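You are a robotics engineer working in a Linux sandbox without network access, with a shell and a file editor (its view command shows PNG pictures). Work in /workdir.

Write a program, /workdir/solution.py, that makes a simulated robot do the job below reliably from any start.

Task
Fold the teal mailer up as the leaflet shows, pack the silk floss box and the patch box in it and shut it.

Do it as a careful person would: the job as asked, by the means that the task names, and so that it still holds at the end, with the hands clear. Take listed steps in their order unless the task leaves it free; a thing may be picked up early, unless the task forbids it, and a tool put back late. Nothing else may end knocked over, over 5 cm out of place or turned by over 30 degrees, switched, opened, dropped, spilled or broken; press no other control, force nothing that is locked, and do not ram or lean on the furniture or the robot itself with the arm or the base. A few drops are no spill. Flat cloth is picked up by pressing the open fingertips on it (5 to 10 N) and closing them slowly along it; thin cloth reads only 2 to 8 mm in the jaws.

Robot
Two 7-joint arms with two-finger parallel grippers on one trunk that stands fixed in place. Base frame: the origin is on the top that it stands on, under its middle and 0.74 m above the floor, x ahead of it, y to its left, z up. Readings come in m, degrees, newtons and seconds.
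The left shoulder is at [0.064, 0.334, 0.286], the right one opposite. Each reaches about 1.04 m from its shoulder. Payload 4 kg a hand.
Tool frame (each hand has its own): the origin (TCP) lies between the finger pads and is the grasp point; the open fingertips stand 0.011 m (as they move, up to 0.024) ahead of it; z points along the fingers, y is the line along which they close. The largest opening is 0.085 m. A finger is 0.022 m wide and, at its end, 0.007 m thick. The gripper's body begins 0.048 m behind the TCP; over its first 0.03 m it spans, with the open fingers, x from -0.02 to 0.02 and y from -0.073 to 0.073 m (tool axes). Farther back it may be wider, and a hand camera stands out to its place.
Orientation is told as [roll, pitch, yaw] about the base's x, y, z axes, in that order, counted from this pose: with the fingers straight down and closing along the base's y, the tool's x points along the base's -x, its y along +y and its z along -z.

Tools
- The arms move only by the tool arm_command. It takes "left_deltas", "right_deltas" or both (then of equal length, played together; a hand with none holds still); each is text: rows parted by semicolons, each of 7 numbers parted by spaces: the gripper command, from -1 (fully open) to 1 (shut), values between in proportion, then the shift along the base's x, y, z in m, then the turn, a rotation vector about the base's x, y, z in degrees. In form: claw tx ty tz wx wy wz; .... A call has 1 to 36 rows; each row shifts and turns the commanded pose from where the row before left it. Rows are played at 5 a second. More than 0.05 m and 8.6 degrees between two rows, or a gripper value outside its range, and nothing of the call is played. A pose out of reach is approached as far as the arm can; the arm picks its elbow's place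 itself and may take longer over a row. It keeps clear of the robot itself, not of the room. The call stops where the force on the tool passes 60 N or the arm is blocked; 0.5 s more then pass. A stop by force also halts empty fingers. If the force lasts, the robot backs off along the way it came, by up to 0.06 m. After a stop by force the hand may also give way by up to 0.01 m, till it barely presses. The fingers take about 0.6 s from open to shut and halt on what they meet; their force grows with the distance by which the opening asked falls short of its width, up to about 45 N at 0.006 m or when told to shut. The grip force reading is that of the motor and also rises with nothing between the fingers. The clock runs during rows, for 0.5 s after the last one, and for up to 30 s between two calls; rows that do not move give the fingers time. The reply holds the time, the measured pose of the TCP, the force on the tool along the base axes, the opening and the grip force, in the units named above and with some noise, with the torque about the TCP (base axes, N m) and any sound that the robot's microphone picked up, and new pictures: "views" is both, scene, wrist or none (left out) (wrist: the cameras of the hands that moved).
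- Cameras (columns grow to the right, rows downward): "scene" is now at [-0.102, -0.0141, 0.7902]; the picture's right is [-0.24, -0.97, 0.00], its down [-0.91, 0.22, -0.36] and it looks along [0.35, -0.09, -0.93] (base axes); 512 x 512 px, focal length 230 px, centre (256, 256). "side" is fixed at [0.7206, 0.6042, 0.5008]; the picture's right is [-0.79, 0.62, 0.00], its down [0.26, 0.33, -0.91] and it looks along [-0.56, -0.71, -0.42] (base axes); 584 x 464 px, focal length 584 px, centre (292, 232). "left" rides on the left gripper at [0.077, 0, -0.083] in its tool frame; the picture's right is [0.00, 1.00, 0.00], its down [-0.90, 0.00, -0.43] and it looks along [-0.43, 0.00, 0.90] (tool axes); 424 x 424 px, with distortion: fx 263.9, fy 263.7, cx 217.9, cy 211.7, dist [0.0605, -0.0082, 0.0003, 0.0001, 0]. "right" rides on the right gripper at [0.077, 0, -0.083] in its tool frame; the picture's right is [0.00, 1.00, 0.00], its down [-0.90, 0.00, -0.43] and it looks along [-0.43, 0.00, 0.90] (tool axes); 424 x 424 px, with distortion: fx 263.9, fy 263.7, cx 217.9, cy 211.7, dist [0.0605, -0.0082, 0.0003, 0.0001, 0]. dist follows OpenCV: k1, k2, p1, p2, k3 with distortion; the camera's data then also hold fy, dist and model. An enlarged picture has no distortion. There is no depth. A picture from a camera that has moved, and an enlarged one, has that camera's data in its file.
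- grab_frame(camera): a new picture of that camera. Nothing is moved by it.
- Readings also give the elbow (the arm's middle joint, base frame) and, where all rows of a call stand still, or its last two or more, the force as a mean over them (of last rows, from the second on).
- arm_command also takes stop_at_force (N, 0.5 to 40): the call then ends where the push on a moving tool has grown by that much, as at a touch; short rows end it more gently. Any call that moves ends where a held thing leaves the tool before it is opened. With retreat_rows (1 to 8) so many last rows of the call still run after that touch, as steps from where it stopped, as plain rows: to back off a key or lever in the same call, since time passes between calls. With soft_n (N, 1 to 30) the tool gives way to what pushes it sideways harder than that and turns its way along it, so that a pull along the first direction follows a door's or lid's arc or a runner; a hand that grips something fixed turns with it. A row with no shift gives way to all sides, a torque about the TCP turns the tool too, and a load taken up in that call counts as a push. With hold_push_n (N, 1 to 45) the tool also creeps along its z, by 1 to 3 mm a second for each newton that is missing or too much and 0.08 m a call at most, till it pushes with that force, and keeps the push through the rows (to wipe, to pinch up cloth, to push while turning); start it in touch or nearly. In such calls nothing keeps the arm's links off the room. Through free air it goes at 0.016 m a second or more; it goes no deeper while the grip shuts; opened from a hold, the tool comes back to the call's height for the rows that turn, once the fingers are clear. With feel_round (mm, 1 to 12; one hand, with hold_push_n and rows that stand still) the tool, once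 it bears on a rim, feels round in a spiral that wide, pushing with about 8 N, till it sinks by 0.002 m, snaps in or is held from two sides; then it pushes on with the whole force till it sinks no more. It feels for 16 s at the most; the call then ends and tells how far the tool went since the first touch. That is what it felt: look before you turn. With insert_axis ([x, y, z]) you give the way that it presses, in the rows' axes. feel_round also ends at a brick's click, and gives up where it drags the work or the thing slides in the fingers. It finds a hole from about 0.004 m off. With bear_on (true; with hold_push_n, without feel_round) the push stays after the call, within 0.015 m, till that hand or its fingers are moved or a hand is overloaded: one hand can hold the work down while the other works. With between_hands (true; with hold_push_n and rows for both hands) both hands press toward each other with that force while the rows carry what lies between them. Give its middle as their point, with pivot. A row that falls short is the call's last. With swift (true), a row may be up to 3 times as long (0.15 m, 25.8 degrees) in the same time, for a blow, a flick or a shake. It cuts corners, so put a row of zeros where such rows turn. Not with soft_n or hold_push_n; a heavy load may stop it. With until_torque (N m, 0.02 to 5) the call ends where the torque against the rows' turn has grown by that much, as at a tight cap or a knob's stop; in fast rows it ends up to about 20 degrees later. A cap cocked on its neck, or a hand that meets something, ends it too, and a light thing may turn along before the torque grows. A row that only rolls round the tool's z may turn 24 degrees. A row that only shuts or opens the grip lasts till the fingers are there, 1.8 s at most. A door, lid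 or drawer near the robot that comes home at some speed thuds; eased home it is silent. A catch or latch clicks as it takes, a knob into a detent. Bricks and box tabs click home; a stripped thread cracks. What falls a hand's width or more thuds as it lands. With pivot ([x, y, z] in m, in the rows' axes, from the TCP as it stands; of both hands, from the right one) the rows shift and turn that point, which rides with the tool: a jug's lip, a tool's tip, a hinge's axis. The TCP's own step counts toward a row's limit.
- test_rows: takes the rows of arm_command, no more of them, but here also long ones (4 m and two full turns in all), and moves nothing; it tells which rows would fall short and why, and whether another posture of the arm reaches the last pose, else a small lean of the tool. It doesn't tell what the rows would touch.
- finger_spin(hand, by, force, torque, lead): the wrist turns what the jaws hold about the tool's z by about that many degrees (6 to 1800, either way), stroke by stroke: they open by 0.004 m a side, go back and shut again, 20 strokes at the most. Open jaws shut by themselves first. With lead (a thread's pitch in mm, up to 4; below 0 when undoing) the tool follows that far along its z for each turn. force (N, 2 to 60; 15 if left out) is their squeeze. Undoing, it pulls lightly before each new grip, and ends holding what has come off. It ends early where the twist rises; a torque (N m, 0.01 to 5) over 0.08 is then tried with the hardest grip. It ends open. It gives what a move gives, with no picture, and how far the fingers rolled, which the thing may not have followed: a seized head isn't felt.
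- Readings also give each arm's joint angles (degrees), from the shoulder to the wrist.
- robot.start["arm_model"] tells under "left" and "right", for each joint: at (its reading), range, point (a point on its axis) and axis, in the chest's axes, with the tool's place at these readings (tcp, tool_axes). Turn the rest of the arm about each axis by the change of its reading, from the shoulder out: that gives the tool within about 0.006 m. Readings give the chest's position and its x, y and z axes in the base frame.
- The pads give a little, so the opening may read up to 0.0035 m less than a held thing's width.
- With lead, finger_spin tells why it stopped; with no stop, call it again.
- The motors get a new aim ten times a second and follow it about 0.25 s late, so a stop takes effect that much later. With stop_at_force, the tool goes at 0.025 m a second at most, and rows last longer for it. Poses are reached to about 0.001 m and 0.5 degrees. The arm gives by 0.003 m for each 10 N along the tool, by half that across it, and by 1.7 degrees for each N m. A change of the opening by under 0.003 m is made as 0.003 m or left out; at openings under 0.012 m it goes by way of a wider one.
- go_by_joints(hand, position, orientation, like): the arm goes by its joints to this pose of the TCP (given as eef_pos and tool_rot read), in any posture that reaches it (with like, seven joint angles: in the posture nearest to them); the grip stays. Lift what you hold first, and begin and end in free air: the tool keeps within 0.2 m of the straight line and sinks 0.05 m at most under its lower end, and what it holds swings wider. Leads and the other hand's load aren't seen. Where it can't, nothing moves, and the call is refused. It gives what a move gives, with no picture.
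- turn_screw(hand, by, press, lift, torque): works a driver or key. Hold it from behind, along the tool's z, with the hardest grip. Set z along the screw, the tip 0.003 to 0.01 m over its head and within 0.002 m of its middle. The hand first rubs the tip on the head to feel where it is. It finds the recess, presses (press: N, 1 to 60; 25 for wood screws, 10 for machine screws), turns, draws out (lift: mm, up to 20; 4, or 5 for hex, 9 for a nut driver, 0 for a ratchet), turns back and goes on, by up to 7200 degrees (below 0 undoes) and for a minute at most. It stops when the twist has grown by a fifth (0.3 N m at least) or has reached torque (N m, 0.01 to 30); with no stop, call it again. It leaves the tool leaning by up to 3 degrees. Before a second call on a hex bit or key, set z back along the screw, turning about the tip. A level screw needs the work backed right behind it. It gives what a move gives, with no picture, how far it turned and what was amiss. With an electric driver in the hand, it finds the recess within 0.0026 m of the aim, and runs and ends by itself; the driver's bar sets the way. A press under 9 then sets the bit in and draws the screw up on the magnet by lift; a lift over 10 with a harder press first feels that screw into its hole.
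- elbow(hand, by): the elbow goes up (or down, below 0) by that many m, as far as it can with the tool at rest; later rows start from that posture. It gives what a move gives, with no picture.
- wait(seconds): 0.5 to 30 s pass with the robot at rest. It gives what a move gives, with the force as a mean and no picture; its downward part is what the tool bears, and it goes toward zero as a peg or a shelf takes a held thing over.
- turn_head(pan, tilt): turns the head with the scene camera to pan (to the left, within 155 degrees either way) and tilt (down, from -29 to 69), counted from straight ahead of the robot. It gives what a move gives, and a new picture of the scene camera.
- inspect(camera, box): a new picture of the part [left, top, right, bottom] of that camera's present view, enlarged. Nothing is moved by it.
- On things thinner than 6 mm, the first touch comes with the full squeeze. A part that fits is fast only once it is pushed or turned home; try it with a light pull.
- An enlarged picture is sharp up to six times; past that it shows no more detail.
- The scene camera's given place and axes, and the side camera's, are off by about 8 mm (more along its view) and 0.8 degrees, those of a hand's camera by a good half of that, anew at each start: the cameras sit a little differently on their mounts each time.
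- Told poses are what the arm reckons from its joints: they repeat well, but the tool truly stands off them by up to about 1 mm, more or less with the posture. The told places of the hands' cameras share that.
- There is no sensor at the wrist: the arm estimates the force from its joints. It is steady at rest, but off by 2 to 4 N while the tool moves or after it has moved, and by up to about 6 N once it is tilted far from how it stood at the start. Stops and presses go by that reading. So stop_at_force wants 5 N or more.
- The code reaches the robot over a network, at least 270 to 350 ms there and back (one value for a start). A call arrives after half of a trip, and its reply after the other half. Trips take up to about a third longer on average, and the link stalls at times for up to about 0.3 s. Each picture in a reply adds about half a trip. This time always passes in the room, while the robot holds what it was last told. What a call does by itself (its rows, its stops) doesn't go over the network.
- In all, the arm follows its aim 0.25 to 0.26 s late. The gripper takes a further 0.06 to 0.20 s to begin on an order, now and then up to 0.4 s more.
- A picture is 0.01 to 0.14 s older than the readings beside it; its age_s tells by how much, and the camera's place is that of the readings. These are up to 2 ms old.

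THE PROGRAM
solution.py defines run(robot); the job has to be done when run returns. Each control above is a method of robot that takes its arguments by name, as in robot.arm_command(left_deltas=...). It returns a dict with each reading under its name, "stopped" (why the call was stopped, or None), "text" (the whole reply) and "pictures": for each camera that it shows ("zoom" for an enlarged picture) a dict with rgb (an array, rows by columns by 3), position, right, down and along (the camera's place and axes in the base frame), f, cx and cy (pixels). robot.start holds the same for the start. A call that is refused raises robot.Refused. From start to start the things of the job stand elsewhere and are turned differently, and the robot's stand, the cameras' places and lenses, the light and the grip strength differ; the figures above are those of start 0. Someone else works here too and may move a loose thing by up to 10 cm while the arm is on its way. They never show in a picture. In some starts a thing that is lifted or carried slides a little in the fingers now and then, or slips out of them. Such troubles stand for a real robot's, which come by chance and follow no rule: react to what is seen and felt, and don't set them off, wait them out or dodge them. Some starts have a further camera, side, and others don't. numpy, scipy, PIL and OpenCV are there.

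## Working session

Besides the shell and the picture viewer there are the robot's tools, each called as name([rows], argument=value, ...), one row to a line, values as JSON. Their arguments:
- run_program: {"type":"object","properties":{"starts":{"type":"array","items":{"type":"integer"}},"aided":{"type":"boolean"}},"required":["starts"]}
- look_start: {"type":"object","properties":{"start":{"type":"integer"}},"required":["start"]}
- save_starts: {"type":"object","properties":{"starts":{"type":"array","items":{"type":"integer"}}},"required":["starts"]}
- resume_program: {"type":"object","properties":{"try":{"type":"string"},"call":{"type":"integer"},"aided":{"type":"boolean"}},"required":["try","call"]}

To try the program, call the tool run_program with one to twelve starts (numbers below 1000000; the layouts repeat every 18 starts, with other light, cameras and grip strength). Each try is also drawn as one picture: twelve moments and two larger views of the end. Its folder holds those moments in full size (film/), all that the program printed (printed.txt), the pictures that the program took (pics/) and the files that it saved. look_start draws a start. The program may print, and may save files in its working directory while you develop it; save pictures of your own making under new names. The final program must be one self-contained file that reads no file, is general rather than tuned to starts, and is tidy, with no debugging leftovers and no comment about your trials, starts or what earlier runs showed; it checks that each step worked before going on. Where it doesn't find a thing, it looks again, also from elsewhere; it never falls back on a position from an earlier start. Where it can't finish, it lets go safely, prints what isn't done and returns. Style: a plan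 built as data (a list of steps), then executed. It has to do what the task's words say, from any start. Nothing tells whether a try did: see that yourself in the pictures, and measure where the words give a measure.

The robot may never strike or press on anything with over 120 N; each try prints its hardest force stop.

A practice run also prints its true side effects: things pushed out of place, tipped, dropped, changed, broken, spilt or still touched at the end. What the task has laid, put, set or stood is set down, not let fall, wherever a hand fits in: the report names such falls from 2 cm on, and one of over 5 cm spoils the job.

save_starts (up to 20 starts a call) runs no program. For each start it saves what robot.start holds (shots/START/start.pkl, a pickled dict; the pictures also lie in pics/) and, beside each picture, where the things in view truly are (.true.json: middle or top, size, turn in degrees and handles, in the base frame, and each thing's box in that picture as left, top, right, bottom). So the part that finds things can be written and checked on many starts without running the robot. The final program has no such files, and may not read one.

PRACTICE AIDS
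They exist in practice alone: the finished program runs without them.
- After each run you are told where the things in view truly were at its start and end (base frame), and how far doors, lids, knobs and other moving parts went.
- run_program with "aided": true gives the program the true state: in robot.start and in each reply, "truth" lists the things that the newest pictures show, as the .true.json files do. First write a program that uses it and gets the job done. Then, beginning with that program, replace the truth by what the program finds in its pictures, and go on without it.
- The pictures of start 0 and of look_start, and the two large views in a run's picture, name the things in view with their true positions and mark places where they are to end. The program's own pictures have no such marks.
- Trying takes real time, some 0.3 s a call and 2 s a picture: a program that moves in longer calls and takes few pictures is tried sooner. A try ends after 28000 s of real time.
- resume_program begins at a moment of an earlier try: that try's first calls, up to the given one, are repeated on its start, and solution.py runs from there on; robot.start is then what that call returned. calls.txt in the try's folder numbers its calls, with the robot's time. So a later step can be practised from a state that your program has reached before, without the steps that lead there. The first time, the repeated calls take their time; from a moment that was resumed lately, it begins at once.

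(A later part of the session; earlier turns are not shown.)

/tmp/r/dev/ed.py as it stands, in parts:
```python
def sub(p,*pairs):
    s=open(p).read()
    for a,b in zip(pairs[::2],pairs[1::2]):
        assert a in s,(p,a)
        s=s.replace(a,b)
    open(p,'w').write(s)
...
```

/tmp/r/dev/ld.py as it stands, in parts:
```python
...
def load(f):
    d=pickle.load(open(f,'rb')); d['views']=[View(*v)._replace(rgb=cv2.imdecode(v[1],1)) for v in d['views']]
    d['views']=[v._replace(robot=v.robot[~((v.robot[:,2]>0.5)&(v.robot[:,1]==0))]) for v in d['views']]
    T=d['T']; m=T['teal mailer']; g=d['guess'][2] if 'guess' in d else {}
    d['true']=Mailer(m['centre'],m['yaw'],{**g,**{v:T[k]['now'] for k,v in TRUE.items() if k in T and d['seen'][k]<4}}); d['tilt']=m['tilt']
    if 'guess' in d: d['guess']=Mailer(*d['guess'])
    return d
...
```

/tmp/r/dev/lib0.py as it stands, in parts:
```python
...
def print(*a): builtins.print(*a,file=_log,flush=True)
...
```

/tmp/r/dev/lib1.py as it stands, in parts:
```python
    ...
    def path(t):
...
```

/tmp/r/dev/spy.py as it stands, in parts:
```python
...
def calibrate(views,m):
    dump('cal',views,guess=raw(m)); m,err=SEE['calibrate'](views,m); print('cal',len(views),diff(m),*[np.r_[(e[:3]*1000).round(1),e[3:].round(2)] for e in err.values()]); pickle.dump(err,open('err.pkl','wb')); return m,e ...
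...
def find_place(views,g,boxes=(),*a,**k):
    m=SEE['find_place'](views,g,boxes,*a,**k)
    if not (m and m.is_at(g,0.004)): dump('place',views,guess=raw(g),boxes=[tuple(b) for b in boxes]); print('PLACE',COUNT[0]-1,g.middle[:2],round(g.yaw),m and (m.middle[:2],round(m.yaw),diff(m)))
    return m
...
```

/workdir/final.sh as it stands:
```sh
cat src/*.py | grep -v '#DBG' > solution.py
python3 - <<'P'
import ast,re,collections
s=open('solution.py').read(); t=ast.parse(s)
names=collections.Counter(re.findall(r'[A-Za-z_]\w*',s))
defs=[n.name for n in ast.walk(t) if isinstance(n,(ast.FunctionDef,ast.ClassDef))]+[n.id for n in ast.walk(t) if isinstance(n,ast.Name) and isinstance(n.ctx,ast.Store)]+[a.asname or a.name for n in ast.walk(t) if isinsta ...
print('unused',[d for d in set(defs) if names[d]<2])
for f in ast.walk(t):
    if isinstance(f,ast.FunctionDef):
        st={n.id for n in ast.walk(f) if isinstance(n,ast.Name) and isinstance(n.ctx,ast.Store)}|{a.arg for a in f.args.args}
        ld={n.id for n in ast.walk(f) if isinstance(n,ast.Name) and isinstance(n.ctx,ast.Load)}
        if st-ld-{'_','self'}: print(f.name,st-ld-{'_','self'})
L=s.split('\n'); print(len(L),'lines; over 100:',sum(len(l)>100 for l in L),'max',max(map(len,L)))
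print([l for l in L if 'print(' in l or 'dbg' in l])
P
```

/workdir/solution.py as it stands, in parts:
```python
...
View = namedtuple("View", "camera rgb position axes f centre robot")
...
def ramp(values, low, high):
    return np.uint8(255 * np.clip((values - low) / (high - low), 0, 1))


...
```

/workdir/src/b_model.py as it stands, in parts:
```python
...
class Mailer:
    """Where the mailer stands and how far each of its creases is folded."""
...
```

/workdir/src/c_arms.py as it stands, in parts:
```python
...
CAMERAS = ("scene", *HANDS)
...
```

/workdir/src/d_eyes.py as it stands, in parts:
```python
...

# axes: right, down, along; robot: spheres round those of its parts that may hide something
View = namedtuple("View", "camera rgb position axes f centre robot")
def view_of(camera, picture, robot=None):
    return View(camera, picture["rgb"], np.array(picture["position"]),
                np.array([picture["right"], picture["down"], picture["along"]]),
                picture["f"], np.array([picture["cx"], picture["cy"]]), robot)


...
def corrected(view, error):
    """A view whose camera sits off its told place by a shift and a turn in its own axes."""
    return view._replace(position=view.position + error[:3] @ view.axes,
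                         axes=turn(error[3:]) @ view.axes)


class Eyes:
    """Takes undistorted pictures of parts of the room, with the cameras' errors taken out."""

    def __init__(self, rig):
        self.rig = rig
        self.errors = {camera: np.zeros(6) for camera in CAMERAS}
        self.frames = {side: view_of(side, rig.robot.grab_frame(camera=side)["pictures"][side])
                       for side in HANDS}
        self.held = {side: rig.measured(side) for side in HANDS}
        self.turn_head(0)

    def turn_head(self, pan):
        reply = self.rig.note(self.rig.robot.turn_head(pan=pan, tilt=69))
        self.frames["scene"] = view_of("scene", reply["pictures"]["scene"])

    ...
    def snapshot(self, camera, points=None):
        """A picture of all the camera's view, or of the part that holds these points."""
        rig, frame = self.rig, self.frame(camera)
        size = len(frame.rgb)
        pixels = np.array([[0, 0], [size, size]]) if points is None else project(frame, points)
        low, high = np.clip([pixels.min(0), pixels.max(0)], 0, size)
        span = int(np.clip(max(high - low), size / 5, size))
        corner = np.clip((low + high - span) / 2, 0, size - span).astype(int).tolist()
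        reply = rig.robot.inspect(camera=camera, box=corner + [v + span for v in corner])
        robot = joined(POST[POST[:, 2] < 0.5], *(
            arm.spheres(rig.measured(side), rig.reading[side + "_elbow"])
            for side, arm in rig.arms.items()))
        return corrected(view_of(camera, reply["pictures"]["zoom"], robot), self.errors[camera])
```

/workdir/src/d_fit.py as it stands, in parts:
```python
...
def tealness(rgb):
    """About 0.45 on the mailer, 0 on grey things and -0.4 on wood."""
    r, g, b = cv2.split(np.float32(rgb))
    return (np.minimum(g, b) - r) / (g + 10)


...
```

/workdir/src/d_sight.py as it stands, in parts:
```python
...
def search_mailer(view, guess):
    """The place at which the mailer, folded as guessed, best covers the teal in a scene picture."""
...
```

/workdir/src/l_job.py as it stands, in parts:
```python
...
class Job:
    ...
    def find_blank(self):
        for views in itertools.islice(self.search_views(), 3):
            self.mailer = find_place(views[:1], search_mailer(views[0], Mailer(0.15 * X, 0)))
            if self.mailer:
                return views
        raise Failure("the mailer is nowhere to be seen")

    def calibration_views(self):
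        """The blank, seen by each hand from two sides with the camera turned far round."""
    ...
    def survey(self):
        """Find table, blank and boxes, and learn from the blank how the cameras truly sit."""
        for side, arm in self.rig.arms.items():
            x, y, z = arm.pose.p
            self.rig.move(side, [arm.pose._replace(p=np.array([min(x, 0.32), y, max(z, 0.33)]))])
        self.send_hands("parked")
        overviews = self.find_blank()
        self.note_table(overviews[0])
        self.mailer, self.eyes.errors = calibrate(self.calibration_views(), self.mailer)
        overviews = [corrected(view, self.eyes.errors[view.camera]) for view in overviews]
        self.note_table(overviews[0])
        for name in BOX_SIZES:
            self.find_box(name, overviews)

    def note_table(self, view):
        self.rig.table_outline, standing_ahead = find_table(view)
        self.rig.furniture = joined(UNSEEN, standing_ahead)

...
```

```bash
cd /workdir && grep -n "CAMERAS =" src/*.py; cat > dev/col.py <<'E'
import glob,json,cv2,numpy as np,os,sys
def pics(run):
    out=[]
    for f in sorted(glob.glob(run+'/pics/*_zoom.json'),key=lambda f:int(os.path.basename(f).split('_')[0])):
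        out.append((f[:-4]+'png',json.load(open(f))))
    return out
def tl(rgb):
    r,g,b=cv2.split(np.float32(rgb)); return (np.minimum(g,b)-r)/(g+10)
if __name__=='__main__':
  for run in sorted(glob.glob('runs/10[2-6]_*')+glob.glob('runs/11[12]_*')):
    P=pics(run)
    if len(P)<12: continue
    # the watching triple
    k=[i for i in range(3,len(P)-2) if P[i][1]['position'][2]>0.7 and P[i+1][1]['position'][2]<0.7][:1]
    if not k: continue
    s=run[5:]+' '
    for f,j in P[k[0]:k[0]+3]:
        im=cv2.imread(f)[...,::-1]; t=tl(im); m=t>0.15
        if m.sum()<500: s+=' |      none     '; continue
        c=np.median(im[m],0); s+=' | %3d %.2f %.2f t%.2f'%(c[1],c[0]/c[1],c[2]/c[1],np.median(t[m]))
    print(s)
E
python3 dev/col.py
```

```text
src/c_arms.py:4:CAMERAS = ("scene", *HANDS)
102_start100  | 101 0.49 0.99 t0.45 |  98 0.47 1.03 t0.47 | 104 0.49 0.98 t0.44
102_start101  |  96 0.48 0.99 t0.46 | 112 0.50 0.99 t0.45 |  97 0.49 1.01 t0.45
102_start102  | 103 0.49 1.02 t0.46 | 111 0.51 0.99 t0.44 |  96 0.49 1.01 t0.46
102_start103  |  99 0.48 1.01 t0.46 |  93 0.48 1.01 t0.47 |  99 0.49 1.00 t0.44
102_start104  | 110 0.47 1.05 t0.48 |  94 0.48 1.01 t0.47 |  93 0.45 1.03 t0.50
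102_start105  |  93 0.47 0.96 t0.44 |  95 0.49 0.95 t0.41 | 106 0.52 0.94 t0.39
102_start106  | 110 0.46 1.01 t0.49 | 116 0.47 1.02 t0.48 | 127 0.47 1.01 t0.48
102_start107  | 120 0.47 0.97 t0.45 | 132 0.50 0.99 t0.46 | 119 0.48 0.98 t0.46
102_start108  |  88 0.47 1.02 t0.48 |  98 0.48 1.03 t0.47 |  86 0.47 1.06 t0.48
102_start109  | 103 0.46 1.08 t0.49 | 102 0.47 1.08 t0.48 | 108 0.47 1.07 t0.48
102_start110  |  91 0.46 1.01 t0.48 | 108 0.46 1.05 t0.49 |  87 0.48 0.99 t0.45
102_start111  |  98 0.47 0.97 t0.45 | 100 0.50 0.96 t0.43 | 119 0.50 0.96 t0.43
103_start112  | 117 0.50 0.97 t0.43 | 119 0.50 0.99 t0.44 | 104 0.51 0.99 t0.43
103_start113  | 117 0.49 1.02 t0.46 | 113 0.49 1.05 t0.47 | 112 0.47 1.04 t0.48
103_start114  | 100 0.48 0.99 t0.46 | 101 0.48 1.01 t0.47 | 100 0.48 0.99 t0.46
103_start115  |  86 0.47 1.02 t0.48 |  76 0.53 0.96 t0.39 |  91 0.48 1.00 t0.47
103_start116  | 116 0.53 0.91 t0.34 |  93 0.53 0.91 t0.35 |  92 0.50 0.91 t0.36
103_start117  | 106 0.47 1.02 t0.47 |  95 0.48 1.09 t0.48 | 107 0.47 1.04 t0.47
103_start130  | 113 0.50 0.99 t0.45 | 128 0.52 0.99 t0.43 | 119 0.49 1.00 t0.46
103_start131  |  94 0.48 1.00 t0.46 |  93 0.47 1.03 t0.47 |  94 0.48 1.00 t0.46
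103_start132  |  99 0.54 0.89 t0.32 |  97 0.52 0.93 t0.37 | 101 0.49 0.95 t0.41
103_start133  | 145 0.52 0.98 t0.43 | 111 0.51 0.95 t0.41 | 119 0.49 0.99 t0.47
103_start134  | 123 0.54 0.93 t0.36 | 121 0.52 0.98 t0.42 | 125 0.52 0.96 t0.40
103_start135  |  98 0.44 1.06 t0.50 |  90 0.47 1.03 t0.49 | 108 0.47 0.97 t0.45
104_start117  |  83 0.55 0.96 t0.37 |  94 0.47 1.09 t0.48 | 104 0.49 1.03 t0.47
105_start117  |  83 0.57 0.96 t0.37 | 105 0.48 1.10 t0.48 | 106 0.50 1.04 t0.47
106_start136  |  93 0.47 1.04 t0.48 |  93 0.46 1.05 t0.48 | 115 0.47 1.07 t0.48
106_start137  | 105 0.52 0.96 t0.40 | 121 0.53 0.98 t0.41 | 106 0.50 0.97 t0.43
106_start138  | 103 0.51 1.00 t0.44 |  97 0.53 0.97 t0.40 |  93 0.55 0.97 t0.38
106_start139  | 104 0.50 0.95 t0.40 |  94 0.51 0.99 t0.43 |  98 0.49 0.98 t0.44
106_start140  |  96 0.51 1.00 t0.44 |  98 0.48 1.03 t0.47 |  86 0.48 1.00 t0.46
106_start141  | 106 0.48 1.01 t0.47 | 103 0.51 0.97 t0.41 |  98 0.50 0.96 t0.42
106_start142  |  86 0.50 0.98 t0.42 |  82 0.51 0.94 t0.38 |  97 0.49 0.98 t0.43
106_start143  |  94 0.50 0.94 t0.40 | 104 0.52 0.92 t0.37 |  90 0.52 0.92 t0.36
111_start200  | 137 0.45 1.03 t0.51 | 140 0.48 1.03 t0.48 | 137 0.49 1.01 t0.47
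111_start201  | 110 0.47 1.04 t0.48 | 100 0.48 1.05 t0.47 | 111 0.50 1.03 t0.46
111_start202  | 106 0.51 1.00 t0.45 | 111 0.46 1.05 t0.49 |  97 0.48 1.03 t0.47
111_start203  | 102 0.49 1.03 t0.45 |  97 0.49 1.00 t0.45 |  97 0.48 1.04 t0.46
111_start204  | 118 0.47 0.97 t0.46 | 123 0.50 0.93 t0.39 | 111 0.49 0.95 t0.41
111_start205  | 100 0.47 1.03 t0.48 |  96 0.48 1.01 t0.47 | 102 0.46 1.03 t0.50
111_start206  | 129 0.53 0.95 t0.38 | 102 0.53 0.96 t0.39 | 108 0.51 0.94 t0.39
111_start207  |  98 0.48 0.97 t0.44 | 100 0.49 1.00 t0.46 |  92 0.50 0.97 t0.41
111_start208  | 106 0.47 1.00 t0.47 | 125 0.50 0.99 t0.46 |  98 0.48 1.00 t0.46
111_start209  | 102 0.51 0.97 t0.42 | 101 0.50 0.99 t0.45 | 105 0.50 0.96 t0.41
111_start210  |  85 0.51 0.95 t0.39 |  95 0.52 0.95 t0.39 |  90 0.51 0.96 t0.40
111_start211  | 102 0.51 1.00 t0.44 |  99 0.51 1.03 t0.45 | 106 0.50 1.01 t0.45
112_start212  |  71 0.46 1.01 t0.47 |  98 0.48 1.02 t0.46 |  80 0.46 1.02 t0.48
112_start213  | 123 0.50 1.01 t0.46 | 130 0.50 0.98 t0.45 | 133 0.51 0.99 t0.44
112_start214  | 121 0.50 0.99 t0.46 | 106 0.47 1.02 t0.49 | 139 0.50 1.01 t0.46
112_start215  | 128 0.52 0.93 t0.37 | 119 0.57 0.90 t0.30 | 132 0.51 0.98 t0.43
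112_start216  | 124 0.47 1.02 t0.49 | 143 0.52 0.97 t0.42 | 123 0.47 1.01 t0.49
112_start217  | 138 0.50 0.99 t0.45 | 137 0.48 1.03 t0.48 | 144 0.62 0.90 t0.25
```

```bash
cd /workdir && cat > dev/col2.py <<'E'
import sys; sys.path.insert(0,'dev')
from col import *
def stat(f):
    im=cv2.imread(f)[...,::-1]; t=tl(cv2.blur(im,(3,3))); m=t>0.6*np.percentile(t,99)
    r,g,b=cv2.split(np.float32(im)); fu=r-np.minimum(g,b); hue,sat=(g-b)/(abs(fu)+3),fu/(r+10)
    w=(sat>0.22)&(sat<0.7)&(hue>0.25)&(hue<0.8)&(r<250)
    c=np.median(im[m],0) if m.sum()>100 else np.ones(3); d=np.median(im[w],0) if w.sum()>100 else np.ones(3)
    return 'teal %3d %.2f %.2f wood %3d %.2f %.2f'%(c[1],c[0]/c[1],c[2]/c[1],d[1],d[0]/d[1],d[2]/d[1])
for run in sys.argv[1:]:
    print(run); P=pics(run)
    for i,(f,j) in enumerate(P[:11]): print(os.path.basename(f),np.round(j['position'],2),stat(f))
    for cam,y in(('L',0.27),('R',-0.27)):
        W=[f for f,j in P if abs(j['position'][1]-y)<0.01 and abs(j['position'][0]-0.34)<0.01]
        for f in W[::max(1,len(W)//6)]: print(cam,os.path.basename(f),stat(f))
E
python3 dev/col2.py runs/112_start217 runs/112_start215 runs/103_start132
```

```text
runs/112_start217
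011_zoom.png [-0.1   0.    0.79] teal 123 0.50 1.00 wood 107 1.25 0.69
012_zoom.png [0.35 0.54 0.39] teal  61 0.80 1.02 wood 157 1.18 0.71
013_zoom.png [ 0.35 -0.54  0.39] teal 153 0.63 0.90 wood 145 1.41 0.66
017_zoom.png [ 0.3  -0.23  0.34] teal 150 0.48 1.03 wood 135 1.19 0.71
021_zoom.png [ 0.24 -0.07  0.38] teal 124 0.48 1.04 wood 128 1.17 0.72
028_zoom.png [0.3  0.01 0.34] teal 158 0.63 0.90 wood 151 1.34 0.64
031_zoom.png [ 0.24 -0.15  0.38] teal 142 0.62 0.90 wood 136 1.41 0.64
033_zoom.png [-0.1   0.    0.79] teal 138 0.50 0.99 wood 123 1.23 0.72
035_zoom.png [0.34 0.27 0.35] teal 137 0.48 1.03 wood 139 1.17 0.71
036_zoom.png [ 0.34 -0.27  0.35] teal 144 0.62 0.90 wood 131 1.47 0.66
037_zoom.png [-0.1   0.    0.79] teal 134 0.50 1.00 wood 118 1.24 0.69
L 035_zoom.png teal 137 0.48 1.03 wood 139 1.17 0.71
L 060_zoom.png teal 146 0.49 1.03 wood 150 1.17 0.71
L 071_zoom.png teal 134 0.48 1.03 wood 137 1.18 0.71
L 083_zoom.png teal 136 0.48 1.03 wood 129 1.18 0.70
L 107_zoom.png teal 151 0.48 1.03 wood 128 1.20 0.71
L 133_zoom.png teal 161 0.48 1.03 wood 137 1.18 0.71
L 155_zoom.png teal 120 0.47 1.02 wood 114 1.19 0.70
L 163_zoom.png teal 135 0.48 1.02 wood 128 1.20 0.71
R 036_zoom.png teal 144 0.62 0.90 wood 131 1.47 0.66
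R 061_zoom.png teal 137 0.62 0.90 wood 132 1.46 0.67
R 084_zoom.png teal 140 0.62 0.90 wood 133 1.46 0.66
R 095_zoom.png teal 143 0.63 0.90 wood 146 1.43 0.65
R 112_zoom.png teal 142 0.63 0.90 wood 146 1.42 0.65
R 122_zoom.png teal 146 0.63 0.90 wood 142 1.41 0.68
R 138_zoom.png teal 130 0.63 0.91 wood 135 1.47 0.64
R 156_zoom.png teal  75 0.53 0.87 wood 122 1.45 0.67
R 164_zoom.png teal  80 0.54 0.86 wood 126 1.44 0.67
runs/112_start215
011_zoom.png [-0.1  -0.    0.79] teal 109 0.52 0.93 wood 102 1.29 0.64
012_zoom.png [0.35 0.54 0.39] teal   1 1.00 1.00 wood  91 1.32 0.74
013_zoom.png [ 0.35 -0.54  0.39] teal 132 0.52 0.98 wood 135 1.25 0.69
017_zoom.png [ 0.3  -0.25  0.34] teal 114 0.57 0.90 wood 114 1.33 0.63
021_zoom.png [ 0.24 -0.09  0.38] teal 121 0.57 0.90 wood 124 1.33 0.64
027_zoom.png [ 0.3  -0.01  0.34] teal 139 0.52 0.98 wood 143 1.24 0.69
030_zoom.png [ 0.24 -0.17  0.38] teal 141 0.52 0.98 wood 136 1.26 0.68
032_zoom.png [-0.1  -0.    0.79] teal 128 0.52 0.93 wood 122 1.28 0.63
034_zoom.png [0.34 0.27 0.35] teal 119 0.57 0.90 wood 123 1.36 0.66
035_zoom.png [ 0.34 -0.27  0.35] teal 132 0.51 0.98 wood 138 1.23 0.69
038_zoom.png [0.34 0.03 0.2 ] teal 129 0.53 0.98 wood 131 1.24 0.68
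L 034_zoom.png teal 119 0.57 0.90 wood 123 1.36 0.66
L 125_zoom.png teal  98 0.56 0.90 wood 104 1.38 0.64
L 227_zoom.png teal  71 0.58 0.89 wood 125 1.29 0.68
L 341_zoom.png teal  57 0.54 0.84 wood 123 1.29 0.69
L 459_zoom.png teal  79 0.58 0.89 wood 131 1.25 0.70
L 542_zoom.png teal  40 0.47 0.82 wood 111 1.26 0.67
L 643_zoom.png teal  49 0.51 0.82 wood 114 1.25 0.68
R 035_zoom.png teal 132 0.51 0.98 wood 138 1.23 0.69
R 175_zoom.png teal 134 0.51 0.99 wood 140 1.25 0.69
R 274_zoom.png teal  69 0.51 0.97 wood 133 1.25 0.69
R 342_zoom.png teal  70 0.53 0.97 wood 136 1.24 0.68
R 415_zoom.png teal  47 0.45 0.89 wood 121 1.26 0.68
R 539_zoom.png teal  38 0.42 0.92 wood 118 1.26 0.67
R 590_zoom.png teal  45 0.44 0.91 wood 130 1.23 0.68
runs/103_start132
013_zoom.png [-0.1   0.    0.79] teal  97 0.54 0.90 wood  85 1.28 0.68
014_zoom.png [0.35 0.54 0.39] teal  91 0.51 0.92 wood 102 1.28 0.63
015_zoom.png [ 0.35 -0.54  0.39] teal  30 0.97 0.93 wood 106 1.23 0.66
019_zoom.png [ 0.3  -0.02  0.34] teal  92 0.50 0.92 wood  98 1.28 0.64
022_zoom.png [0.24 0.14 0.38] teal  86 0.50 0.92 wood  84 1.26 0.63
031_zoom.png [0.3  0.22 0.34] teal  94 0.48 0.95 wood  99 1.23 0.65
035_zoom.png [0.24 0.06 0.38] teal  90 0.49 0.94 wood  96 1.23 0.66
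039_zoom.png [-0.1   0.    0.79] teal  99 0.54 0.90 wood  99 1.28 0.68
040_zoom.png [0.35 0.54 0.39] teal  97 0.52 0.93 wood 108 1.29 0.63
041_zoom.png [ 0.34 -0.27  0.35] teal 101 0.49 0.95 wood 108 1.22 0.66
046_zoom.png [ 0.07 -0.07  0.21] teal  86 0.51 0.93 wood  75 1.27 0.61
L 066_zoom.png teal  93 0.51 0.91 wood  84 1.27 0.62
L 140_zoom.png teal  92 0.50 0.92 wood  85 1.28 0.61
L 232_zoom.png teal  78 0.50 0.92 wood  81 1.28 0.62
L 340_zoom.png teal  76 0.50 0.92 wood  92 1.27 0.62
L 413_zoom.png teal  73 0.51 0.92 wood  87 1.28 0.62
L 506_zoom.png teal  73 0.47 0.92 wood  93 1.27 0.63
L 619_zoom.png teal  69 0.46 0.90 wood  90 1.28 0.62
R 041_zoom.png teal 101 0.49 0.95 wood 108 1.22 0.66
R 166_zoom.png teal 104 0.49 0.95 wood 112 1.22 0.67
R 236_zoom.png teal  55 0.38 0.89 wood 101 1.23 0.65
R 328_zoom.png teal  75 0.48 0.96 wood  90 1.21 0.66
R 442_zoom.png teal  56 0.45 0.95 wood  83 1.23 0.65
R 545_zoom.png teal  46 0.37 0.87 wood  90 1.22 0.66
R 666_zoom.png teal  50 0.44 0.92 wood  89 1.21 0.66
```

```bash
cd /workdir && cat dev/ed.py && sed -n 1,20p src/b_model.py && python3 - <<'E'
import sys; sys.path.insert(0,'dev')
from ed import *
sub('src/d_eyes.py','''class Eyes:
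    """Takes undistorted pictures of parts of the room, with the cameras' errors taken out."""

    def __init__(self, rig):
        self.rig = rig
        self.errors = {camera: np.zeros(6) for camera in CAMERAS}
''','''def colour_gains(view):
    """The factors on red, green and blue that give the flat blank its true colour in a view."""
    teal = tealness(cv2.blur(view.rgb, (3, 3)))
    gains = TEAL / (np.median(view.rgb[teal >= 0.6 * np.percentile(teal, 99)], axis=0) + 1)
    return gains / gains.min()


def balanced(view, gains):
    return view._replace(rgb=np.uint8(np.minimum(view.rgb * gains, 255)))


class Eyes:
    """Takes undistorted pictures of parts of the room, with the cameras' errors taken out."""

    def __init__(self, rig):
        self.rig = rig
        self.errors = {camera: np.zeros(6) for camera in CAMERAS}
        self.gains = {camera: np.ones(3) for camera in CAMERAS}
''')
sub('src/d_eyes.py','''        return corrected(view_of(camera, reply["pictures"]["zoom"], robot), self.errors[camera])
''','''        return self.trued(view_of(camera, reply["pictures"]["zoom"], robot))

    def trued(self, view):
        return corrected(balanced(view, self.gains[view.camera]), self.errors[view.camera])
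''')
sub('src/d_eyes.py','''# axes: right, down, along;''','''TEAL = np.array([0.48, 1.0, 1.01])      # red, green and blue of the card in white light

# axes: right, down, along;''')
sub('src/l_job.py','''            self.mailer = find_place(views[:1], search_mailer(views[0], Mailer(0.15 * X, 0)))
            if self.mailer:
                return views
''','''            scene = balanced(views[0], colour_gains(views[0]))
            self.mailer = find_place([scene], search_mailer(scene, Mailer(0.15 * X, 0)))
            if self.mailer:
                self.note_table(scene)
                return views
''')
sub('src/l_job.py','''        """Find table, blank and boxes, and learn from the blank how the cameras truly sit."""''','''        """Find table, blank and boxes; learn from the blank how the cameras sit and tint."""''')
sub('src/l_job.py','''        self.note_table(overviews[0])
        self.mailer, self.eyes.errors = calibrate(self.calibration_views(), self.mailer)
        overviews = [corrected(view, self.eyes.errors[view.camera]) for view in overviews]
''','''        views = self.calibration_views()
        self.eyes.gains = {view.camera: colour_gains(view) for view in reversed(views)}
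        self.mailer, self.eyes.errors = calibrate([*map(self.eyes.trued, views)], self.mailer)
        overviews = [*map(self.eyes.trued, overviews)]
''')
E
cat src/m_plan.py; cat sm.sh; cat dev/mock.py | head -60
```

```text
def sub(p,*pairs):
    s=open(p).read()
    for a,b in zip(pairs[::2],pairs[1::2]):
        assert a in s,(p,a)
        s=s.replace(a,b)
    open(p,'w').write(s)
def between(p,a,b,new):
    s=open(p).read(); i=s.index(a); j=s.index(b,i) if b else len(s)
    open(p,'w').write(s[:i]+new+s[j:])
# ---------------------------------------------------------------- the mailer

CARD = 0.003                    # thickness
HALF_LENGTH, HALF_WIDTH = 0.0833, 0.0475        # of the floor, from crease to crease
WALL = 0.0568                   # height of a wall
EAR_X, WING_X = 0.080, 0.0723   # where the creases of the ears and of the lid's wings are
TOP, INNER = 0.0068, 0.0538     # the strip on top of a side wall, and the inner wall
LID, TUCK = 0.0912, 0.050
LID_Y = HALF_WIDTH + WALL       # where the lid begins in the flat blank
TUCK_END = LID_Y + LID + TUCK
INNER_X = HALF_LENGTH + WALL + TOP
RIM_X, RIM_Z = HALF_LENGTH - TOP / 2, WALL + CARD       # the top of a finished side wall
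SLOT_X, SLOT_SIZE = 0.0772, (0.0046, 0.022)     # the slots in the floor for the inner walls' tabs
SIDES = (1, -1)

Panel = namedtuple("Panel", "parent crease outward outline")


def both_halves(half):
    return half + [(-x, y) for x, y in reversed(half)]
# ---------------------------------------------------------------- the plan

# A step is tried till it is seen to be done; before each try the mailer is brought to a place.
WHERE_IT_IS = None
Step = namedtuple("Step", "what action is_done places tries needs",
                  defaults=([WHERE_IT_IS], 8, None))


def stages(*steps):
    """Steps that build on each other; one that turns out undone is done again before the next."""
    return itertools.accumulate(steps, lambda before, step: step._replace(needs=before))


def folded_to(least, *creases):
    """A check that these creases together are folded at least so far."""
    return lambda job: sum(job.mailer.folds[name] for name in creases) >= least


def ear_steps(s):
    return [Step(f"fold a {ear} in", partial(fold_ear, name=(ear, s)), folded_to(75, (ear, s)),
                 SIDE_PLACES[s]) for ear in ("back ear", "front ear")]


def side_wall_steps(s):
    """An ear that was pushed out again would jam the side wall, so the ears come first."""
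    outer, top, inner = side_folds(s, 0, 0, 0)
    places = SIDE_PLACES[s]
    return [
        *ear_steps(s),
        Step("stand the front wall straight", right_front_wall, folded_to(84, "front"), places),
        Step("stand the back wall straight", right_back_wall, folded_to(84, "back"), places),
        *stages(
            Step("lift an inner wall", partial(lift_inner_wall, s=s),
                 folded_to(11, top, inner), places),
            Step("raise a side wall", partial(crease_strip, s=s),
                 folded_to(105, outer, top, inner), places),
            Step("roll a side wall in and lock it", partial(roll_side_wall, s=s),
                 partial(is_locked, s=s), places))]


def choose_place(job):
    """The work can be done in two mirror images; take the one that has room and is nearer."""
    balance = complex(*job.mailer.at(*BALANCE)[:2])
    for pair in zip(BLANK_PLACES[::2], BLANK_PLACES[1::2]):
        for place in sorted(pair, key=partial(distance_left, balance, job.mailer.yaw)):
            if back_wall_has_room(job, place):
                return place
    raise Failure("the table has no room to fold the mailer in")


def make_plan(blank_place):
    """The steps, in the leaflet's order."""
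    s, blank_places = 1 if blank_place.middle[1] < 0 else -1, [WHERE_IT_IS, blank_place]
    either_side = [place for pair in zip(SIDE_PLACES[s], SIDE_PLACES[-s]) for place in pair]
    return [
        *(Step(f"clear the {name} out of the way", partial(clear_away, name=name),
               partial(is_out_of_the_way, name=name)) for name in BOX_SIZES),
        Step("slide the blank within reach of both hands", partial(push_once, goal=blank_place),
             lambda job: back_wall_has_room(job, job.mailer), tries=24),
        *stages(
            Step("lift the tuck flap", lift_tuck, folded_to(12, "tuck"), blank_places),
            Step("swing the lid up", swing_lid_up, folded_to(40, "back"), blank_places),
            Step("crease the back wall", crease_back_wall, folded_to(76, "back"), blank_places)),
        *stages(
            Step("lift the front wall", lift_front_wall, folded_to(12, "front"), either_side),
            Step("crease the front wall", crease_front_wall, folded_to(72, "front"), either_side)),
        *ear_steps(s), *ear_steps(-s), *side_wall_steps(-s), *side_wall_steps(s),
        *(Step("fold a wing of the lid in", partial(fold_wing, s=t), folded_to(88, ("wing", t)),
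               SIDE_PLACES[t]) for t in (s, -s)),
        Step("crease the tuck flap", crease_tuck, folded_to(45, "tuck"), LID_PLACES[-s]),
        *(Step(f"pack the {name}", partial(pack, name=name), partial(is_packed, name=name),
               LID_PLACES[-s]) for name in BOX_SIZES),
        Step("shut the lid", shut_lid, folded_to(86, "lid"), LID_PLACES[-s])]


def carry_out(job, step):
    """Try a step till it is done.

    After a failed try the mailer is placed more exactly, or elsewhere if the hands lacked room."""
    places = sorted(step.places, key=lambda place: not job.mailer.is_at(place or job.mailer, 0.016))
    for attempt in range(step.tries):
        if step.is_done(job):
            return
        if step.needs:
            carry_out(job, step.needs)
        print('==',step.what,job.robot.n) #DBG
        try:
            bring_to(job, places[0] or job.mailer, 0.008 if attempt else 0.016)
            step.action(job)
        except (Failure, job.rig.robot.Refused) as trouble:
            print(f"trouble with the step '{step.what}': {trouble}")
            if isinstance(trouble, NoRoom):
                places = places[1:] + places[:1]
            job.rig.let_go()
        job.look()
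        dbg(job,'done') #DBG
    if not step.is_done(job):
        raise Failure(f"it did not work in {step.tries} tries")


def run(robot):
    job, undone = Job(robot), ["find the mailer and the boxes", "fold, pack and shut the mailer"]
    try:
        job.survey()
        plan = make_plan(choose_place(job))
        plan = choose(job, plan) #DBG
        for index, step in enumerate(plan):
            undone = [later.what for later in plan[index:]]
            carry_out(job, step)
        print("the mailer is folded, packed and shut")
    except Exception as trouble:
        job.rig.let_go()
        print(f"stopped: {trouble}; not done: {', '.join(dict.fromkeys(undone))}")
# summary of logs: sh sm.sh RUNPREFIX
for d in $(ls -d runs/$1*); do echo "--- $d: $(grep -c '^==' $d/log.txt) tries; repeats: $(grep '^==' $d/log.txt | sed 's/ [0-9]*$//;s/== //' | uniq -c | awk '$1>1' | tr -s ' ' | tr '\n' ';')"; grep -n 'trouble\|stopped\|TIGHT\|LOST\|PLACE\|MOVED\|borne\|fits\|   !' $d/log.txt | cut -c1-${2:-170} | head -${3:-14}; done
import pickle,glob,json,numpy as np
from scipy.spatial.transform import Rotation as Rot
class Mock:
    class Refused(Exception): pass
    def __init__(s,n):
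        s.start=pickle.load(open(f'/workdir/shots/{n}/start.pkl','rb')); T={}
        for f in glob.glob(f'/workdir/shots/{n}/pics/*.true.json'):
            for t in json.load(open(f))['things']: T[t['name']]=t
        s.Refused=Mock.Refused; s.start['truth']=list(T.values()); s.r=dict(s.start); s.r['text']=''; s.r['truth']=[]; s.hook=None
    def arm_command(s,views=None,**k):
        for h in('left','right'):
            if h+'_deltas' not in k: continue
            a=np.array([[float(v) for v in r.split()] for r in k[h+'_deltas'].split(';')])
            assert len(a)<=36 and np.linalg.norm(a[:,1:4],axis=1).max()<=0.05 and np.linalg.norm(a[:,4:],axis=1).max()<=8.6 and abs(a[:,0]).max()<=1
            for r in a:
                s.r[h+'_eef_pos']=s.r[h+'_eef_pos']+r[1:4]; s.r[h+'_finger_gap']=(1-r[0])*0.0425 if not (0.008>getattr(s,'width',0)-(1-r[0])*0.0425>0) else s.width
                s.r[h+'_tool_rot']=(Rot.from_rotvec(r[4:],degrees=True)*Rot.from_euler('xyz',s.r[h+'_tool_rot'],degrees=True)).as_euler('xyz',degrees=True)
                if s.hook: s.hook(h)
            s.r['time']+=0.2*len(a)+0.85
        return dict(s.r)
    def inspect(s,**k): return dict(s.r)
    def grab_frame(s,**k): return dict(s.r)
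def audit(job,m,G):
    rig=job.rig; worst={'slack':(99,),'room':(99,)}
    def pose(h): return G['Pose'](np.array(m.r[h+'_eef_pos']),Rot.from_euler('xyz',m.r[h+'_tool_rot'],degrees=True).as_matrix()@G['POINTING_DOWN'],m.r[h+'_finger_gap'])
    def hook(h):
        a=rig.arms[h]; p=pose(h); j=list(m.r[h+'_joint angles']); j[6]=a.sign*a.roll(p); m.r[h+'_joint angles']=j
        worst['slack']=min(worst['slack'],(round(a.slack(p),1),h,job.robot.n,tuple(p.p.round(3).tolist())))
        worst['room']=min(worst['room'],(round(float(a.room(p,rig.obstacles(h))),3),h,job.robot.n,tuple(p.p.round(3).tolist())))
    m.hook=hook
    def report():
        r=str(worst).replace('np.float64',''); worst.update(slack=(99,),room=(99,)); return r
    return report
```

```bash
cd /workdir && sh final.sh && python3 -c "
import cv2,numpy as np
exec(open('solution.py').read())
R='runs/112_start217/pics/%03d_zoom.png'
ld=lambda i: View('x',cv2.imread(R%i)[...,::-1].copy(),0,0,0,0,0)
ims=[];t=[]
for i,c in ((162,33),(163,17),(164,28)):
    g=colour_gains(ld(c)); print(g)
    v=balanced(ld(i),g); ims.append(cv2.resize(v.rgb[...,::-1],(512,512))); t.append(cv2.resize(cv2.cvtColor(ramp(tealness(v.rgb),0.1,0.3),cv2.COLOR_GRAY2BGR),(512,512)))
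cv2.imwrite('v/a.png',np.vstack([np.hstack(ims),np.hstack(t)]))
"
```

```text
unused ['run']
2399 lines; over 100: 0 max 100
['            print(f"trouble with the step \'{step.what}\': {trouble}")', '        print("the mailer is folded, packed and shut")', '        print(f"stopped: {trouble}; not done: {\', \'.join(dict.fromkeys(undone))}")']
[1.         1.04916067 1.06733092]
[1.01559745 1.02288375 1.        ]
[1.         1.31027254 1.47144522]
```

View /workdir/v/a.png

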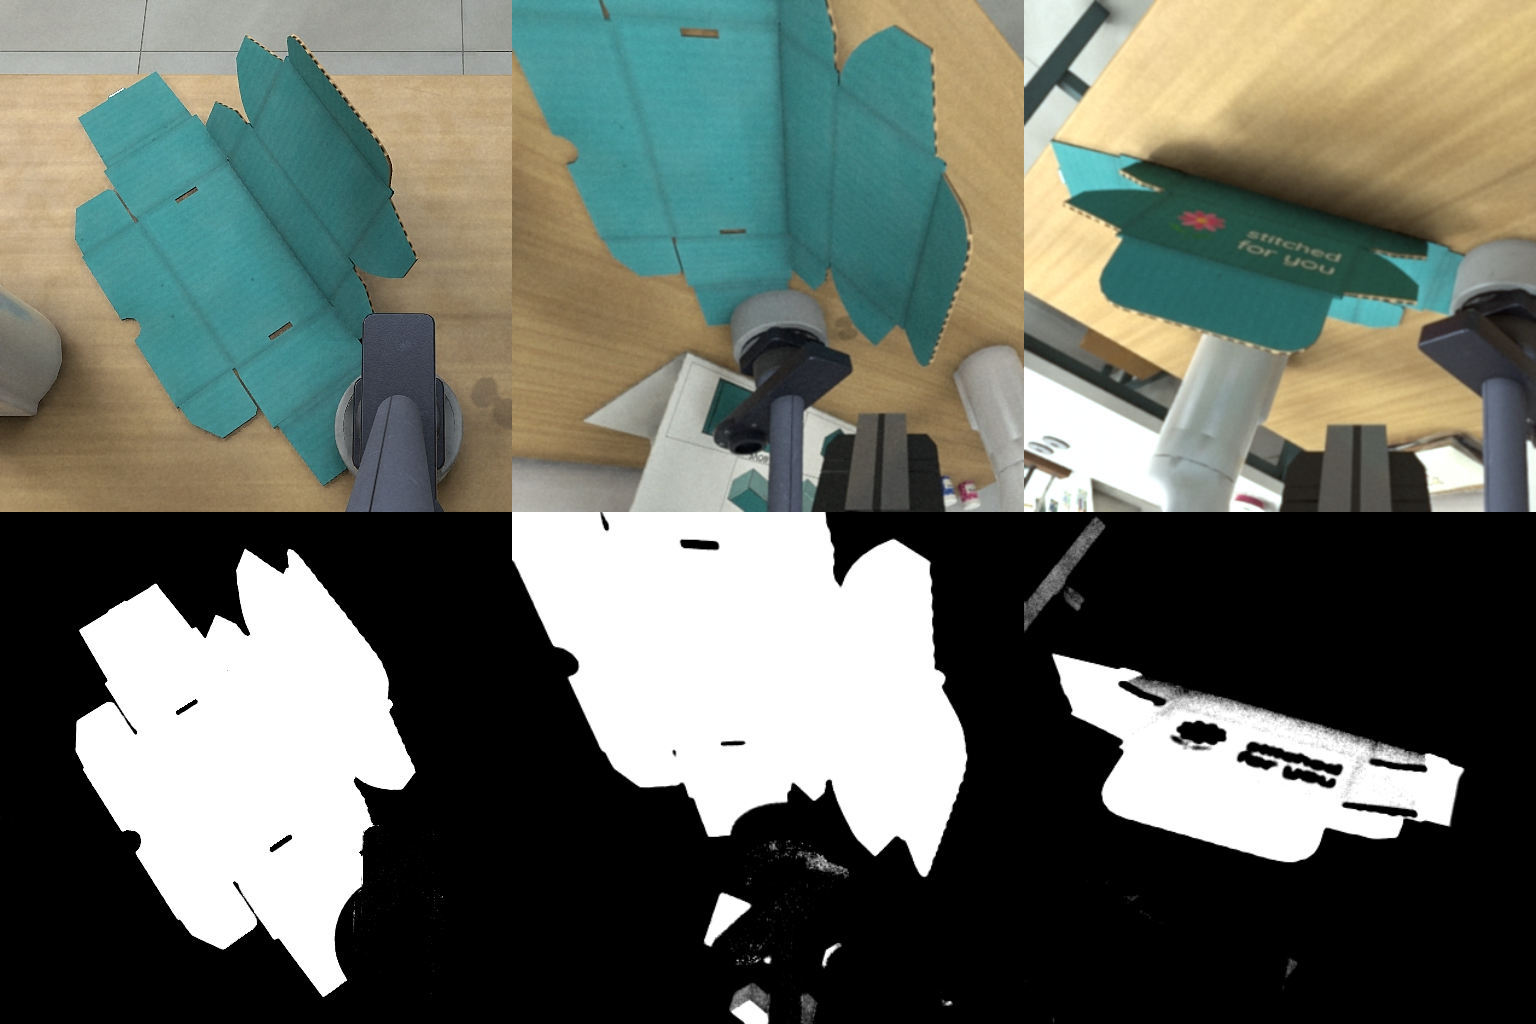

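save_starts(starts=[300,301,302,303,304,305,306,307,308,309,310,311,312,313,314,315,316,317,318,319])

```text
shots/300: start.pkl, pics/000_scene.true.json, pics/000_right.true.json, pics/000_left.true.json, pics/000_side.true.json
shots/301: start.pkl, pics/000_scene.true.json, pics/000_right.true.json, pics/000_left.true.json, pics/000_side.true.json
shots/302: start.pkl, pics/000_scene.true.json, pics/000_right.true.json, pics/000_left.true.json, pics/000_side.true.json
shots/303: start.pkl, pics/000_scene.true.json, pics/000_right.true.json, pics/000_left.true.json, pics/000_side.true.json
shots/304: start.pkl, pics/000_scene.true.json, pics/000_right.true.json, pics/000_left.true.json, pics/000_side.true.json
shots/305: start.pkl, pics/000_scene.true.json, pics/000_right.true.json, pics/000_left.true.json, pics/000_side.true.json
shots/306: start.pkl, pics/000_scene.true.json, pics/000_right.true.json, pics/000_left.true.json, pics/000_side.true.json
shots/307: start.pkl, pics/000_scene.true.json, pics/000_right.true.json, pics/000_left.true.json, pics/000_side.true.json
shots/308: start.pkl, pics/000_scene.true.json, pics/000_right.true.json, pics/000_left.true.json, pics/000_side.true.json
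shots/309: start.pkl, pics/000_scene.true.json, pics/000_right.true.json, pics/000_left.true.json, pics/000_side.true.json
shots/310: start.pkl, pics/000_scene.true.json, pics/000_right.true.json, pics/000_left.true.json, pics/000_side.true.json
shots/311: start.pkl, pics/000_scene.true.json, pics/000_right.true.json, pics/000_left.true.json, pics/000_side.true.json
shots/312: start.pkl, pics/000_scene.true.json, pics/000_right.true.json, pics/000_left.true.json, pics/000_side.true.json
shots/313: start.pkl, pics/000_scene.true.json, pics/000_right.true.json, pics/000_left.true.json, pics/000_side.true.json
shots/314: start.pkl, pics/000_scene.true.json, pics/000_right.true.json, pics/000_left.true.json, pics/000_side.true.json
shots/315: start.pkl, pics/000_scene.true.json, pics/000_right.true.json, pics/000_left.true.json, pics/000_side.true.json
shots/316: start.pkl, pics/000_scene.true.json, pics/000_right.true.json, pics/000_left.true.json, pics/000_side.true.json
shots/317: start.pkl, pics/000_scene.true.json, pics/000_right.true.json, pics/000_left.true.json, pics/000_side.true.json
shots/318: start.pkl, pics/000_scene.true.json, pics/000_right.true.json, pics/000_left.true.json, pics/000_side.true.json
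shots/319: start.pkl, pics/000_scene.true.json, pics/000_right.true.json, pics/000_left.true.json, pics/000_side.true.json
```

save_starts(starts=[320,321,322,323,324,325,326,327,328,329,330,331,332,333,334,335,336,337,338,339])

```text
shots/320: start.pkl, pics/000_scene.true.json, pics/000_right.true.json, pics/000_left.true.json, pics/000_side.true.json
shots/321: start.pkl, pics/000_scene.true.json, pics/000_right.true.json, pics/000_left.true.json, pics/000_side.true.json
shots/322: start.pkl, pics/000_scene.true.json, pics/000_right.true.json, pics/000_left.true.json, pics/000_side.true.json
shots/323: start.pkl, pics/000_scene.true.json, pics/000_right.true.json, pics/000_left.true.json, pics/000_side.true.json
shots/324: start.pkl, pics/000_scene.true.json, pics/000_right.true.json, pics/000_left.true.json, pics/000_side.true.json
shots/325: start.pkl, pics/000_scene.true.json, pics/000_right.true.json, pics/000_left.true.json, pics/000_side.true.json
shots/326: start.pkl, pics/000_scene.true.json, pics/000_right.true.json, pics/000_left.true.json, pics/000_side.true.json
shots/327: start.pkl, pics/000_scene.true.json, pics/000_right.true.json, pics/000_left.true.json, pics/000_side.true.json
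shots/328: start.pkl, pics/000_scene.true.json, pics/000_right.true.json, pics/000_left.true.json, pics/000_side.true.json
shots/329: start.pkl, pics/000_scene.true.json, pics/000_right.true.json, pics/000_left.true.json, pics/000_side.true.json
shots/330: start.pkl, pics/000_scene.true.json, pics/000_right.true.json, pics/000_left.true.json, pics/000_side.true.json
shots/331: start.pkl, pics/000_scene.true.json, pics/000_right.true.json, pics/000_left.true.json, pics/000_side.true.json
shots/332: start.pkl, pics/000_scene.true.json, pics/000_right.true.json, pics/000_left.true.json, pics/000_side.true.json
shots/333: start.pkl, pics/000_scene.true.json, pics/000_right.true.json, pics/000_left.true.json, pics/000_side.true.json
shots/334: start.pkl, pics/000_scene.true.json, pics/000_right.true.json, pics/000_left.true.json, pics/000_side.true.json
shots/335: start.pkl, pics/000_scene.true.json, pics/000_right.true.json, pics/000_left.true.json, pics/000_side.true.json
shots/336: start.pkl, pics/000_scene.true.json, pics/000_right.true.json, pics/000_left.true.json, pics/000_side.true.json
shots/337: start.pkl, pics/000_scene.true.json, pics/000_right.true.json, pics/000_left.true.json, pics/000_side.true.json
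shots/338: start.pkl, pics/000_scene.true.json, pics/000_right.true.json, pics/000_left.true.json, pics/000_side.true.json
shots/339: start.pkl, pics/000_scene.true.json, pics/000_right.true.json, pics/000_left.true.json, pics/000_side.true.json
```

save_starts(starts=[340,341,342,343,344,345,346,347,348,349,350,351,352,353,354,355,356,357,358,359])

```text
shots/340: start.pkl, pics/000_scene.true.json, pics/000_right.true.json, pics/000_left.true.json, pics/000_side.true.json
shots/341: start.pkl, pics/000_scene.true.json, pics/000_right.true.json, pics/000_left.true.json, pics/000_side.true.json
shots/342: start.pkl, pics/000_scene.true.json, pics/000_right.true.json, pics/000_left.true.json, pics/000_side.true.json
shots/343: start.pkl, pics/000_scene.true.json, pics/000_right.true.json, pics/000_left.true.json, pics/000_side.true.json
shots/344: start.pkl, pics/000_scene.true.json, pics/000_right.true.json, pics/000_left.true.json, pics/000_side.true.json
shots/345: start.pkl, pics/000_scene.true.json, pics/000_right.true.json, pics/000_left.true.json, pics/000_side.true.json
shots/346: start.pkl, pics/000_scene.true.json, pics/000_right.true.json, pics/000_left.true.json, pics/000_side.true.json
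shots/347: start.pkl, pics/000_scene.true.json, pics/000_right.true.json, pics/000_left.true.json, pics/000_side.true.json
shots/348: start.pkl, pics/000_scene.true.json, pics/000_right.true.json, pics/000_left.true.json, pics/000_side.true.json
shots/349: start.pkl, pics/000_scene.true.json, pics/000_right.true.json, pics/000_left.true.json, pics/000_side.true.json
shots/350: start.pkl, pics/000_scene.true.json, pics/000_right.true.json, pics/000_left.true.json, pics/000_side.true.json
shots/351: start.pkl, pics/000_scene.true.json, pics/000_right.true.json, pics/000_left.true.json, pics/000_side.true.json
shots/352: start.pkl, pics/000_scene.true.json, pics/000_right.true.json, pics/000_left.true.json, pics/000_side.true.json
shots/353: start.pkl, pics/000_scene.true.json, pics/000_right.true.json, pics/000_left.true.json, pics/000_side.true.json
shots/354: start.pkl, pics/000_scene.true.json, pics/000_right.true.json, pics/000_left.true.json, pics/000_side.true.json
shots/355: start.pkl, pics/000_scene.true.json, pics/000_right.true.json, pics/000_left.true.json, pics/000_side.true.json
shots/356: start.pkl, pics/000_scene.true.json, pics/000_right.true.json, pics/000_left.true.json, pics/000_side.true.json
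shots/357: start.pkl, pics/000_scene.true.json, pics/000_right.true.json, pics/000_left.true.json, pics/000_side.true.json
shots/358: start.pkl, pics/000_scene.true.json, pics/000_right.true.json, pics/000_left.true.json, pics/000_side.true.json
shots/359: start.pkl, pics/000_scene.true.json, pics/000_right.true.json, pics/000_left.true.json, pics/000_side.true.json
```

save_starts(starts=[360,361,362,363,364,365,366,367,368,369,370,371,372,373,374,375,376,377,378,379])

```text
shots/360: start.pkl, pics/000_scene.true.json, pics/000_right.true.json, pics/000_left.true.json, pics/000_side.true.json
shots/361: start.pkl, pics/000_scene.true.json, pics/000_right.true.json, pics/000_left.true.json, pics/000_side.true.json
shots/362: start.pkl, pics/000_scene.true.json, pics/000_right.true.json, pics/000_left.true.json, pics/000_side.true.json
shots/363: start.pkl, pics/000_scene.true.json, pics/000_right.true.json, pics/000_left.true.json, pics/000_side.true.json
shots/364: start.pkl, pics/000_scene.true.json, pics/000_right.true.json, pics/000_left.true.json, pics/000_side.true.json
shots/365: start.pkl, pics/000_scene.true.json, pics/000_right.true.json, pics/000_left.true.json, pics/000_side.true.json
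shots/366: start.pkl, pics/000_scene.true.json, pics/000_right.true.json, pics/000_left.true.json, pics/000_side.true.json
shots/367: start.pkl, pics/000_scene.true.json, pics/000_right.true.json, pics/000_left.true.json, pics/000_side.true.json
shots/368: start.pkl, pics/000_scene.true.json, pics/000_right.true.json, pics/000_left.true.json, pics/000_side.true.json
shots/369: start.pkl, pics/000_scene.true.json, pics/000_right.true.json, pics/000_left.true.json, pics/000_side.true.json
shots/370: start.pkl, pics/000_scene.true.json, pics/000_right.true.json, pics/000_left.true.json, pics/000_side.true.json
shots/371: start.pkl, pics/000_scene.true.json, pics/000_right.true.json, pics/000_left.true.json, pics/000_side.true.json
shots/372: start.pkl, pics/000_scene.true.json, pics/000_right.true.json, pics/000_left.true.json, pics/000_side.true.json
shots/373: start.pkl, pics/000_scene.true.json, pics/000_right.true.json, pics/000_left.true.json, pics/000_side.true.json
shots/374: start.pkl, pics/000_scene.true.json, pics/000_right.true.json, pics/000_left.true.json, pics/000_side.true.json
shots/375: start.pkl, pics/000_scene.true.json, pics/000_right.true.json, pics/000_left.true.json, pics/000_side.true.json
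shots/376: start.pkl, pics/000_scene.true.json, pics/000_right.true.json, pics/000_left.true.json, pics/000_side.true.json
shots/377: start.pkl, pics/000_scene.true.json, pics/000_right.true.json, pics/000_left.true.json, pics/000_side.true.json
shots/378: start.pkl, pics/000_scene.true.json, pics/000_right.true.json, pics/000_left.true.json, pics/000_side.true.json
shots/379: start.pkl, pics/000_scene.true.json, pics/000_right.true.json, pics/000_left.true.json, pics/000_side.true.json
```

save_starts(starts=[380,381,382,383,384,385,386,387,388,389,390,391,392,393,394,395,396,397,398,399])

```text
shots/380: start.pkl, pics/000_scene.true.json, pics/000_right.true.json, pics/000_left.true.json, pics/000_side.true.json
shots/381: start.pkl, pics/000_scene.true.json, pics/000_right.true.json, pics/000_left.true.json, pics/000_side.true.json
shots/382: start.pkl, pics/000_scene.true.json, pics/000_right.true.json, pics/000_left.true.json, pics/000_side.true.json
shots/383: start.pkl, pics/000_scene.true.json, pics/000_right.true.json, pics/000_left.true.json, pics/000_side.true.json
shots/384: start.pkl, pics/000_scene.true.json, pics/000_right.true.json, pics/000_left.true.json, pics/000_side.true.json
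shots/385: start.pkl, pics/000_scene.true.json, pics/000_right.true.json, pics/000_left.true.json, pics/000_side.true.json
shots/386: start.pkl, pics/000_scene.true.json, pics/000_right.true.json, pics/000_left.true.json, pics/000_side.true.json
shots/387: start.pkl, pics/000_scene.true.json, pics/000_right.true.json, pics/000_left.true.json, pics/000_side.true.json
shots/388: start.pkl, pics/000_scene.true.json, pics/000_right.true.json, pics/000_left.true.json, pics/000_side.true.json
shots/389: start.pkl, pics/000_scene.true.json, pics/000_right.true.json, pics/000_left.true.json, pics/000_side.true.json
shots/390: start.pkl, pics/000_scene.true.json, pics/000_right.true.json, pics/000_left.true.json, pics/000_side.true.json
shots/391: start.pkl, pics/000_scene.true.json, pics/000_right.true.json, pics/000_left.true.json, pics/000_side.true.json
shots/392: start.pkl, pics/000_scene.true.json, pics/000_right.true.json, pics/000_left.true.json, pics/000_side.true.json
shots/393: start.pkl, pics/000_scene.true.json, pics/000_right.true.json, pics/000_left.true.json, pics/000_side.true.json
shots/394: start.pkl, pics/000_scene.true.json, pics/000_right.true.json, pics/000_left.true.json, pics/000_side.true.json
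shots/395: start.pkl, pics/000_scene.true.json, pics/000_right.true.json, pics/000_left.true.json, pics/000_side.true.json
shots/396: start.pkl, pics/000_scene.true.json, pics/000_right.true.json, pics/000_left.true.json, pics/000_side.true.json
shots/397: start.pkl, pics/000_scene.true.json, pics/000_right.true.json, pics/000_left.true.json, pics/000_side.true.json
shots/398: start.pkl, pics/000_scene.true.json, pics/000_right.true.json, pics/000_left.true.json, pics/000_side.true.json
shots/399: start.pkl, pics/000_scene.true.json, pics/000_right.true.json, pics/000_left.true.json, pics/000_side.true.json
```

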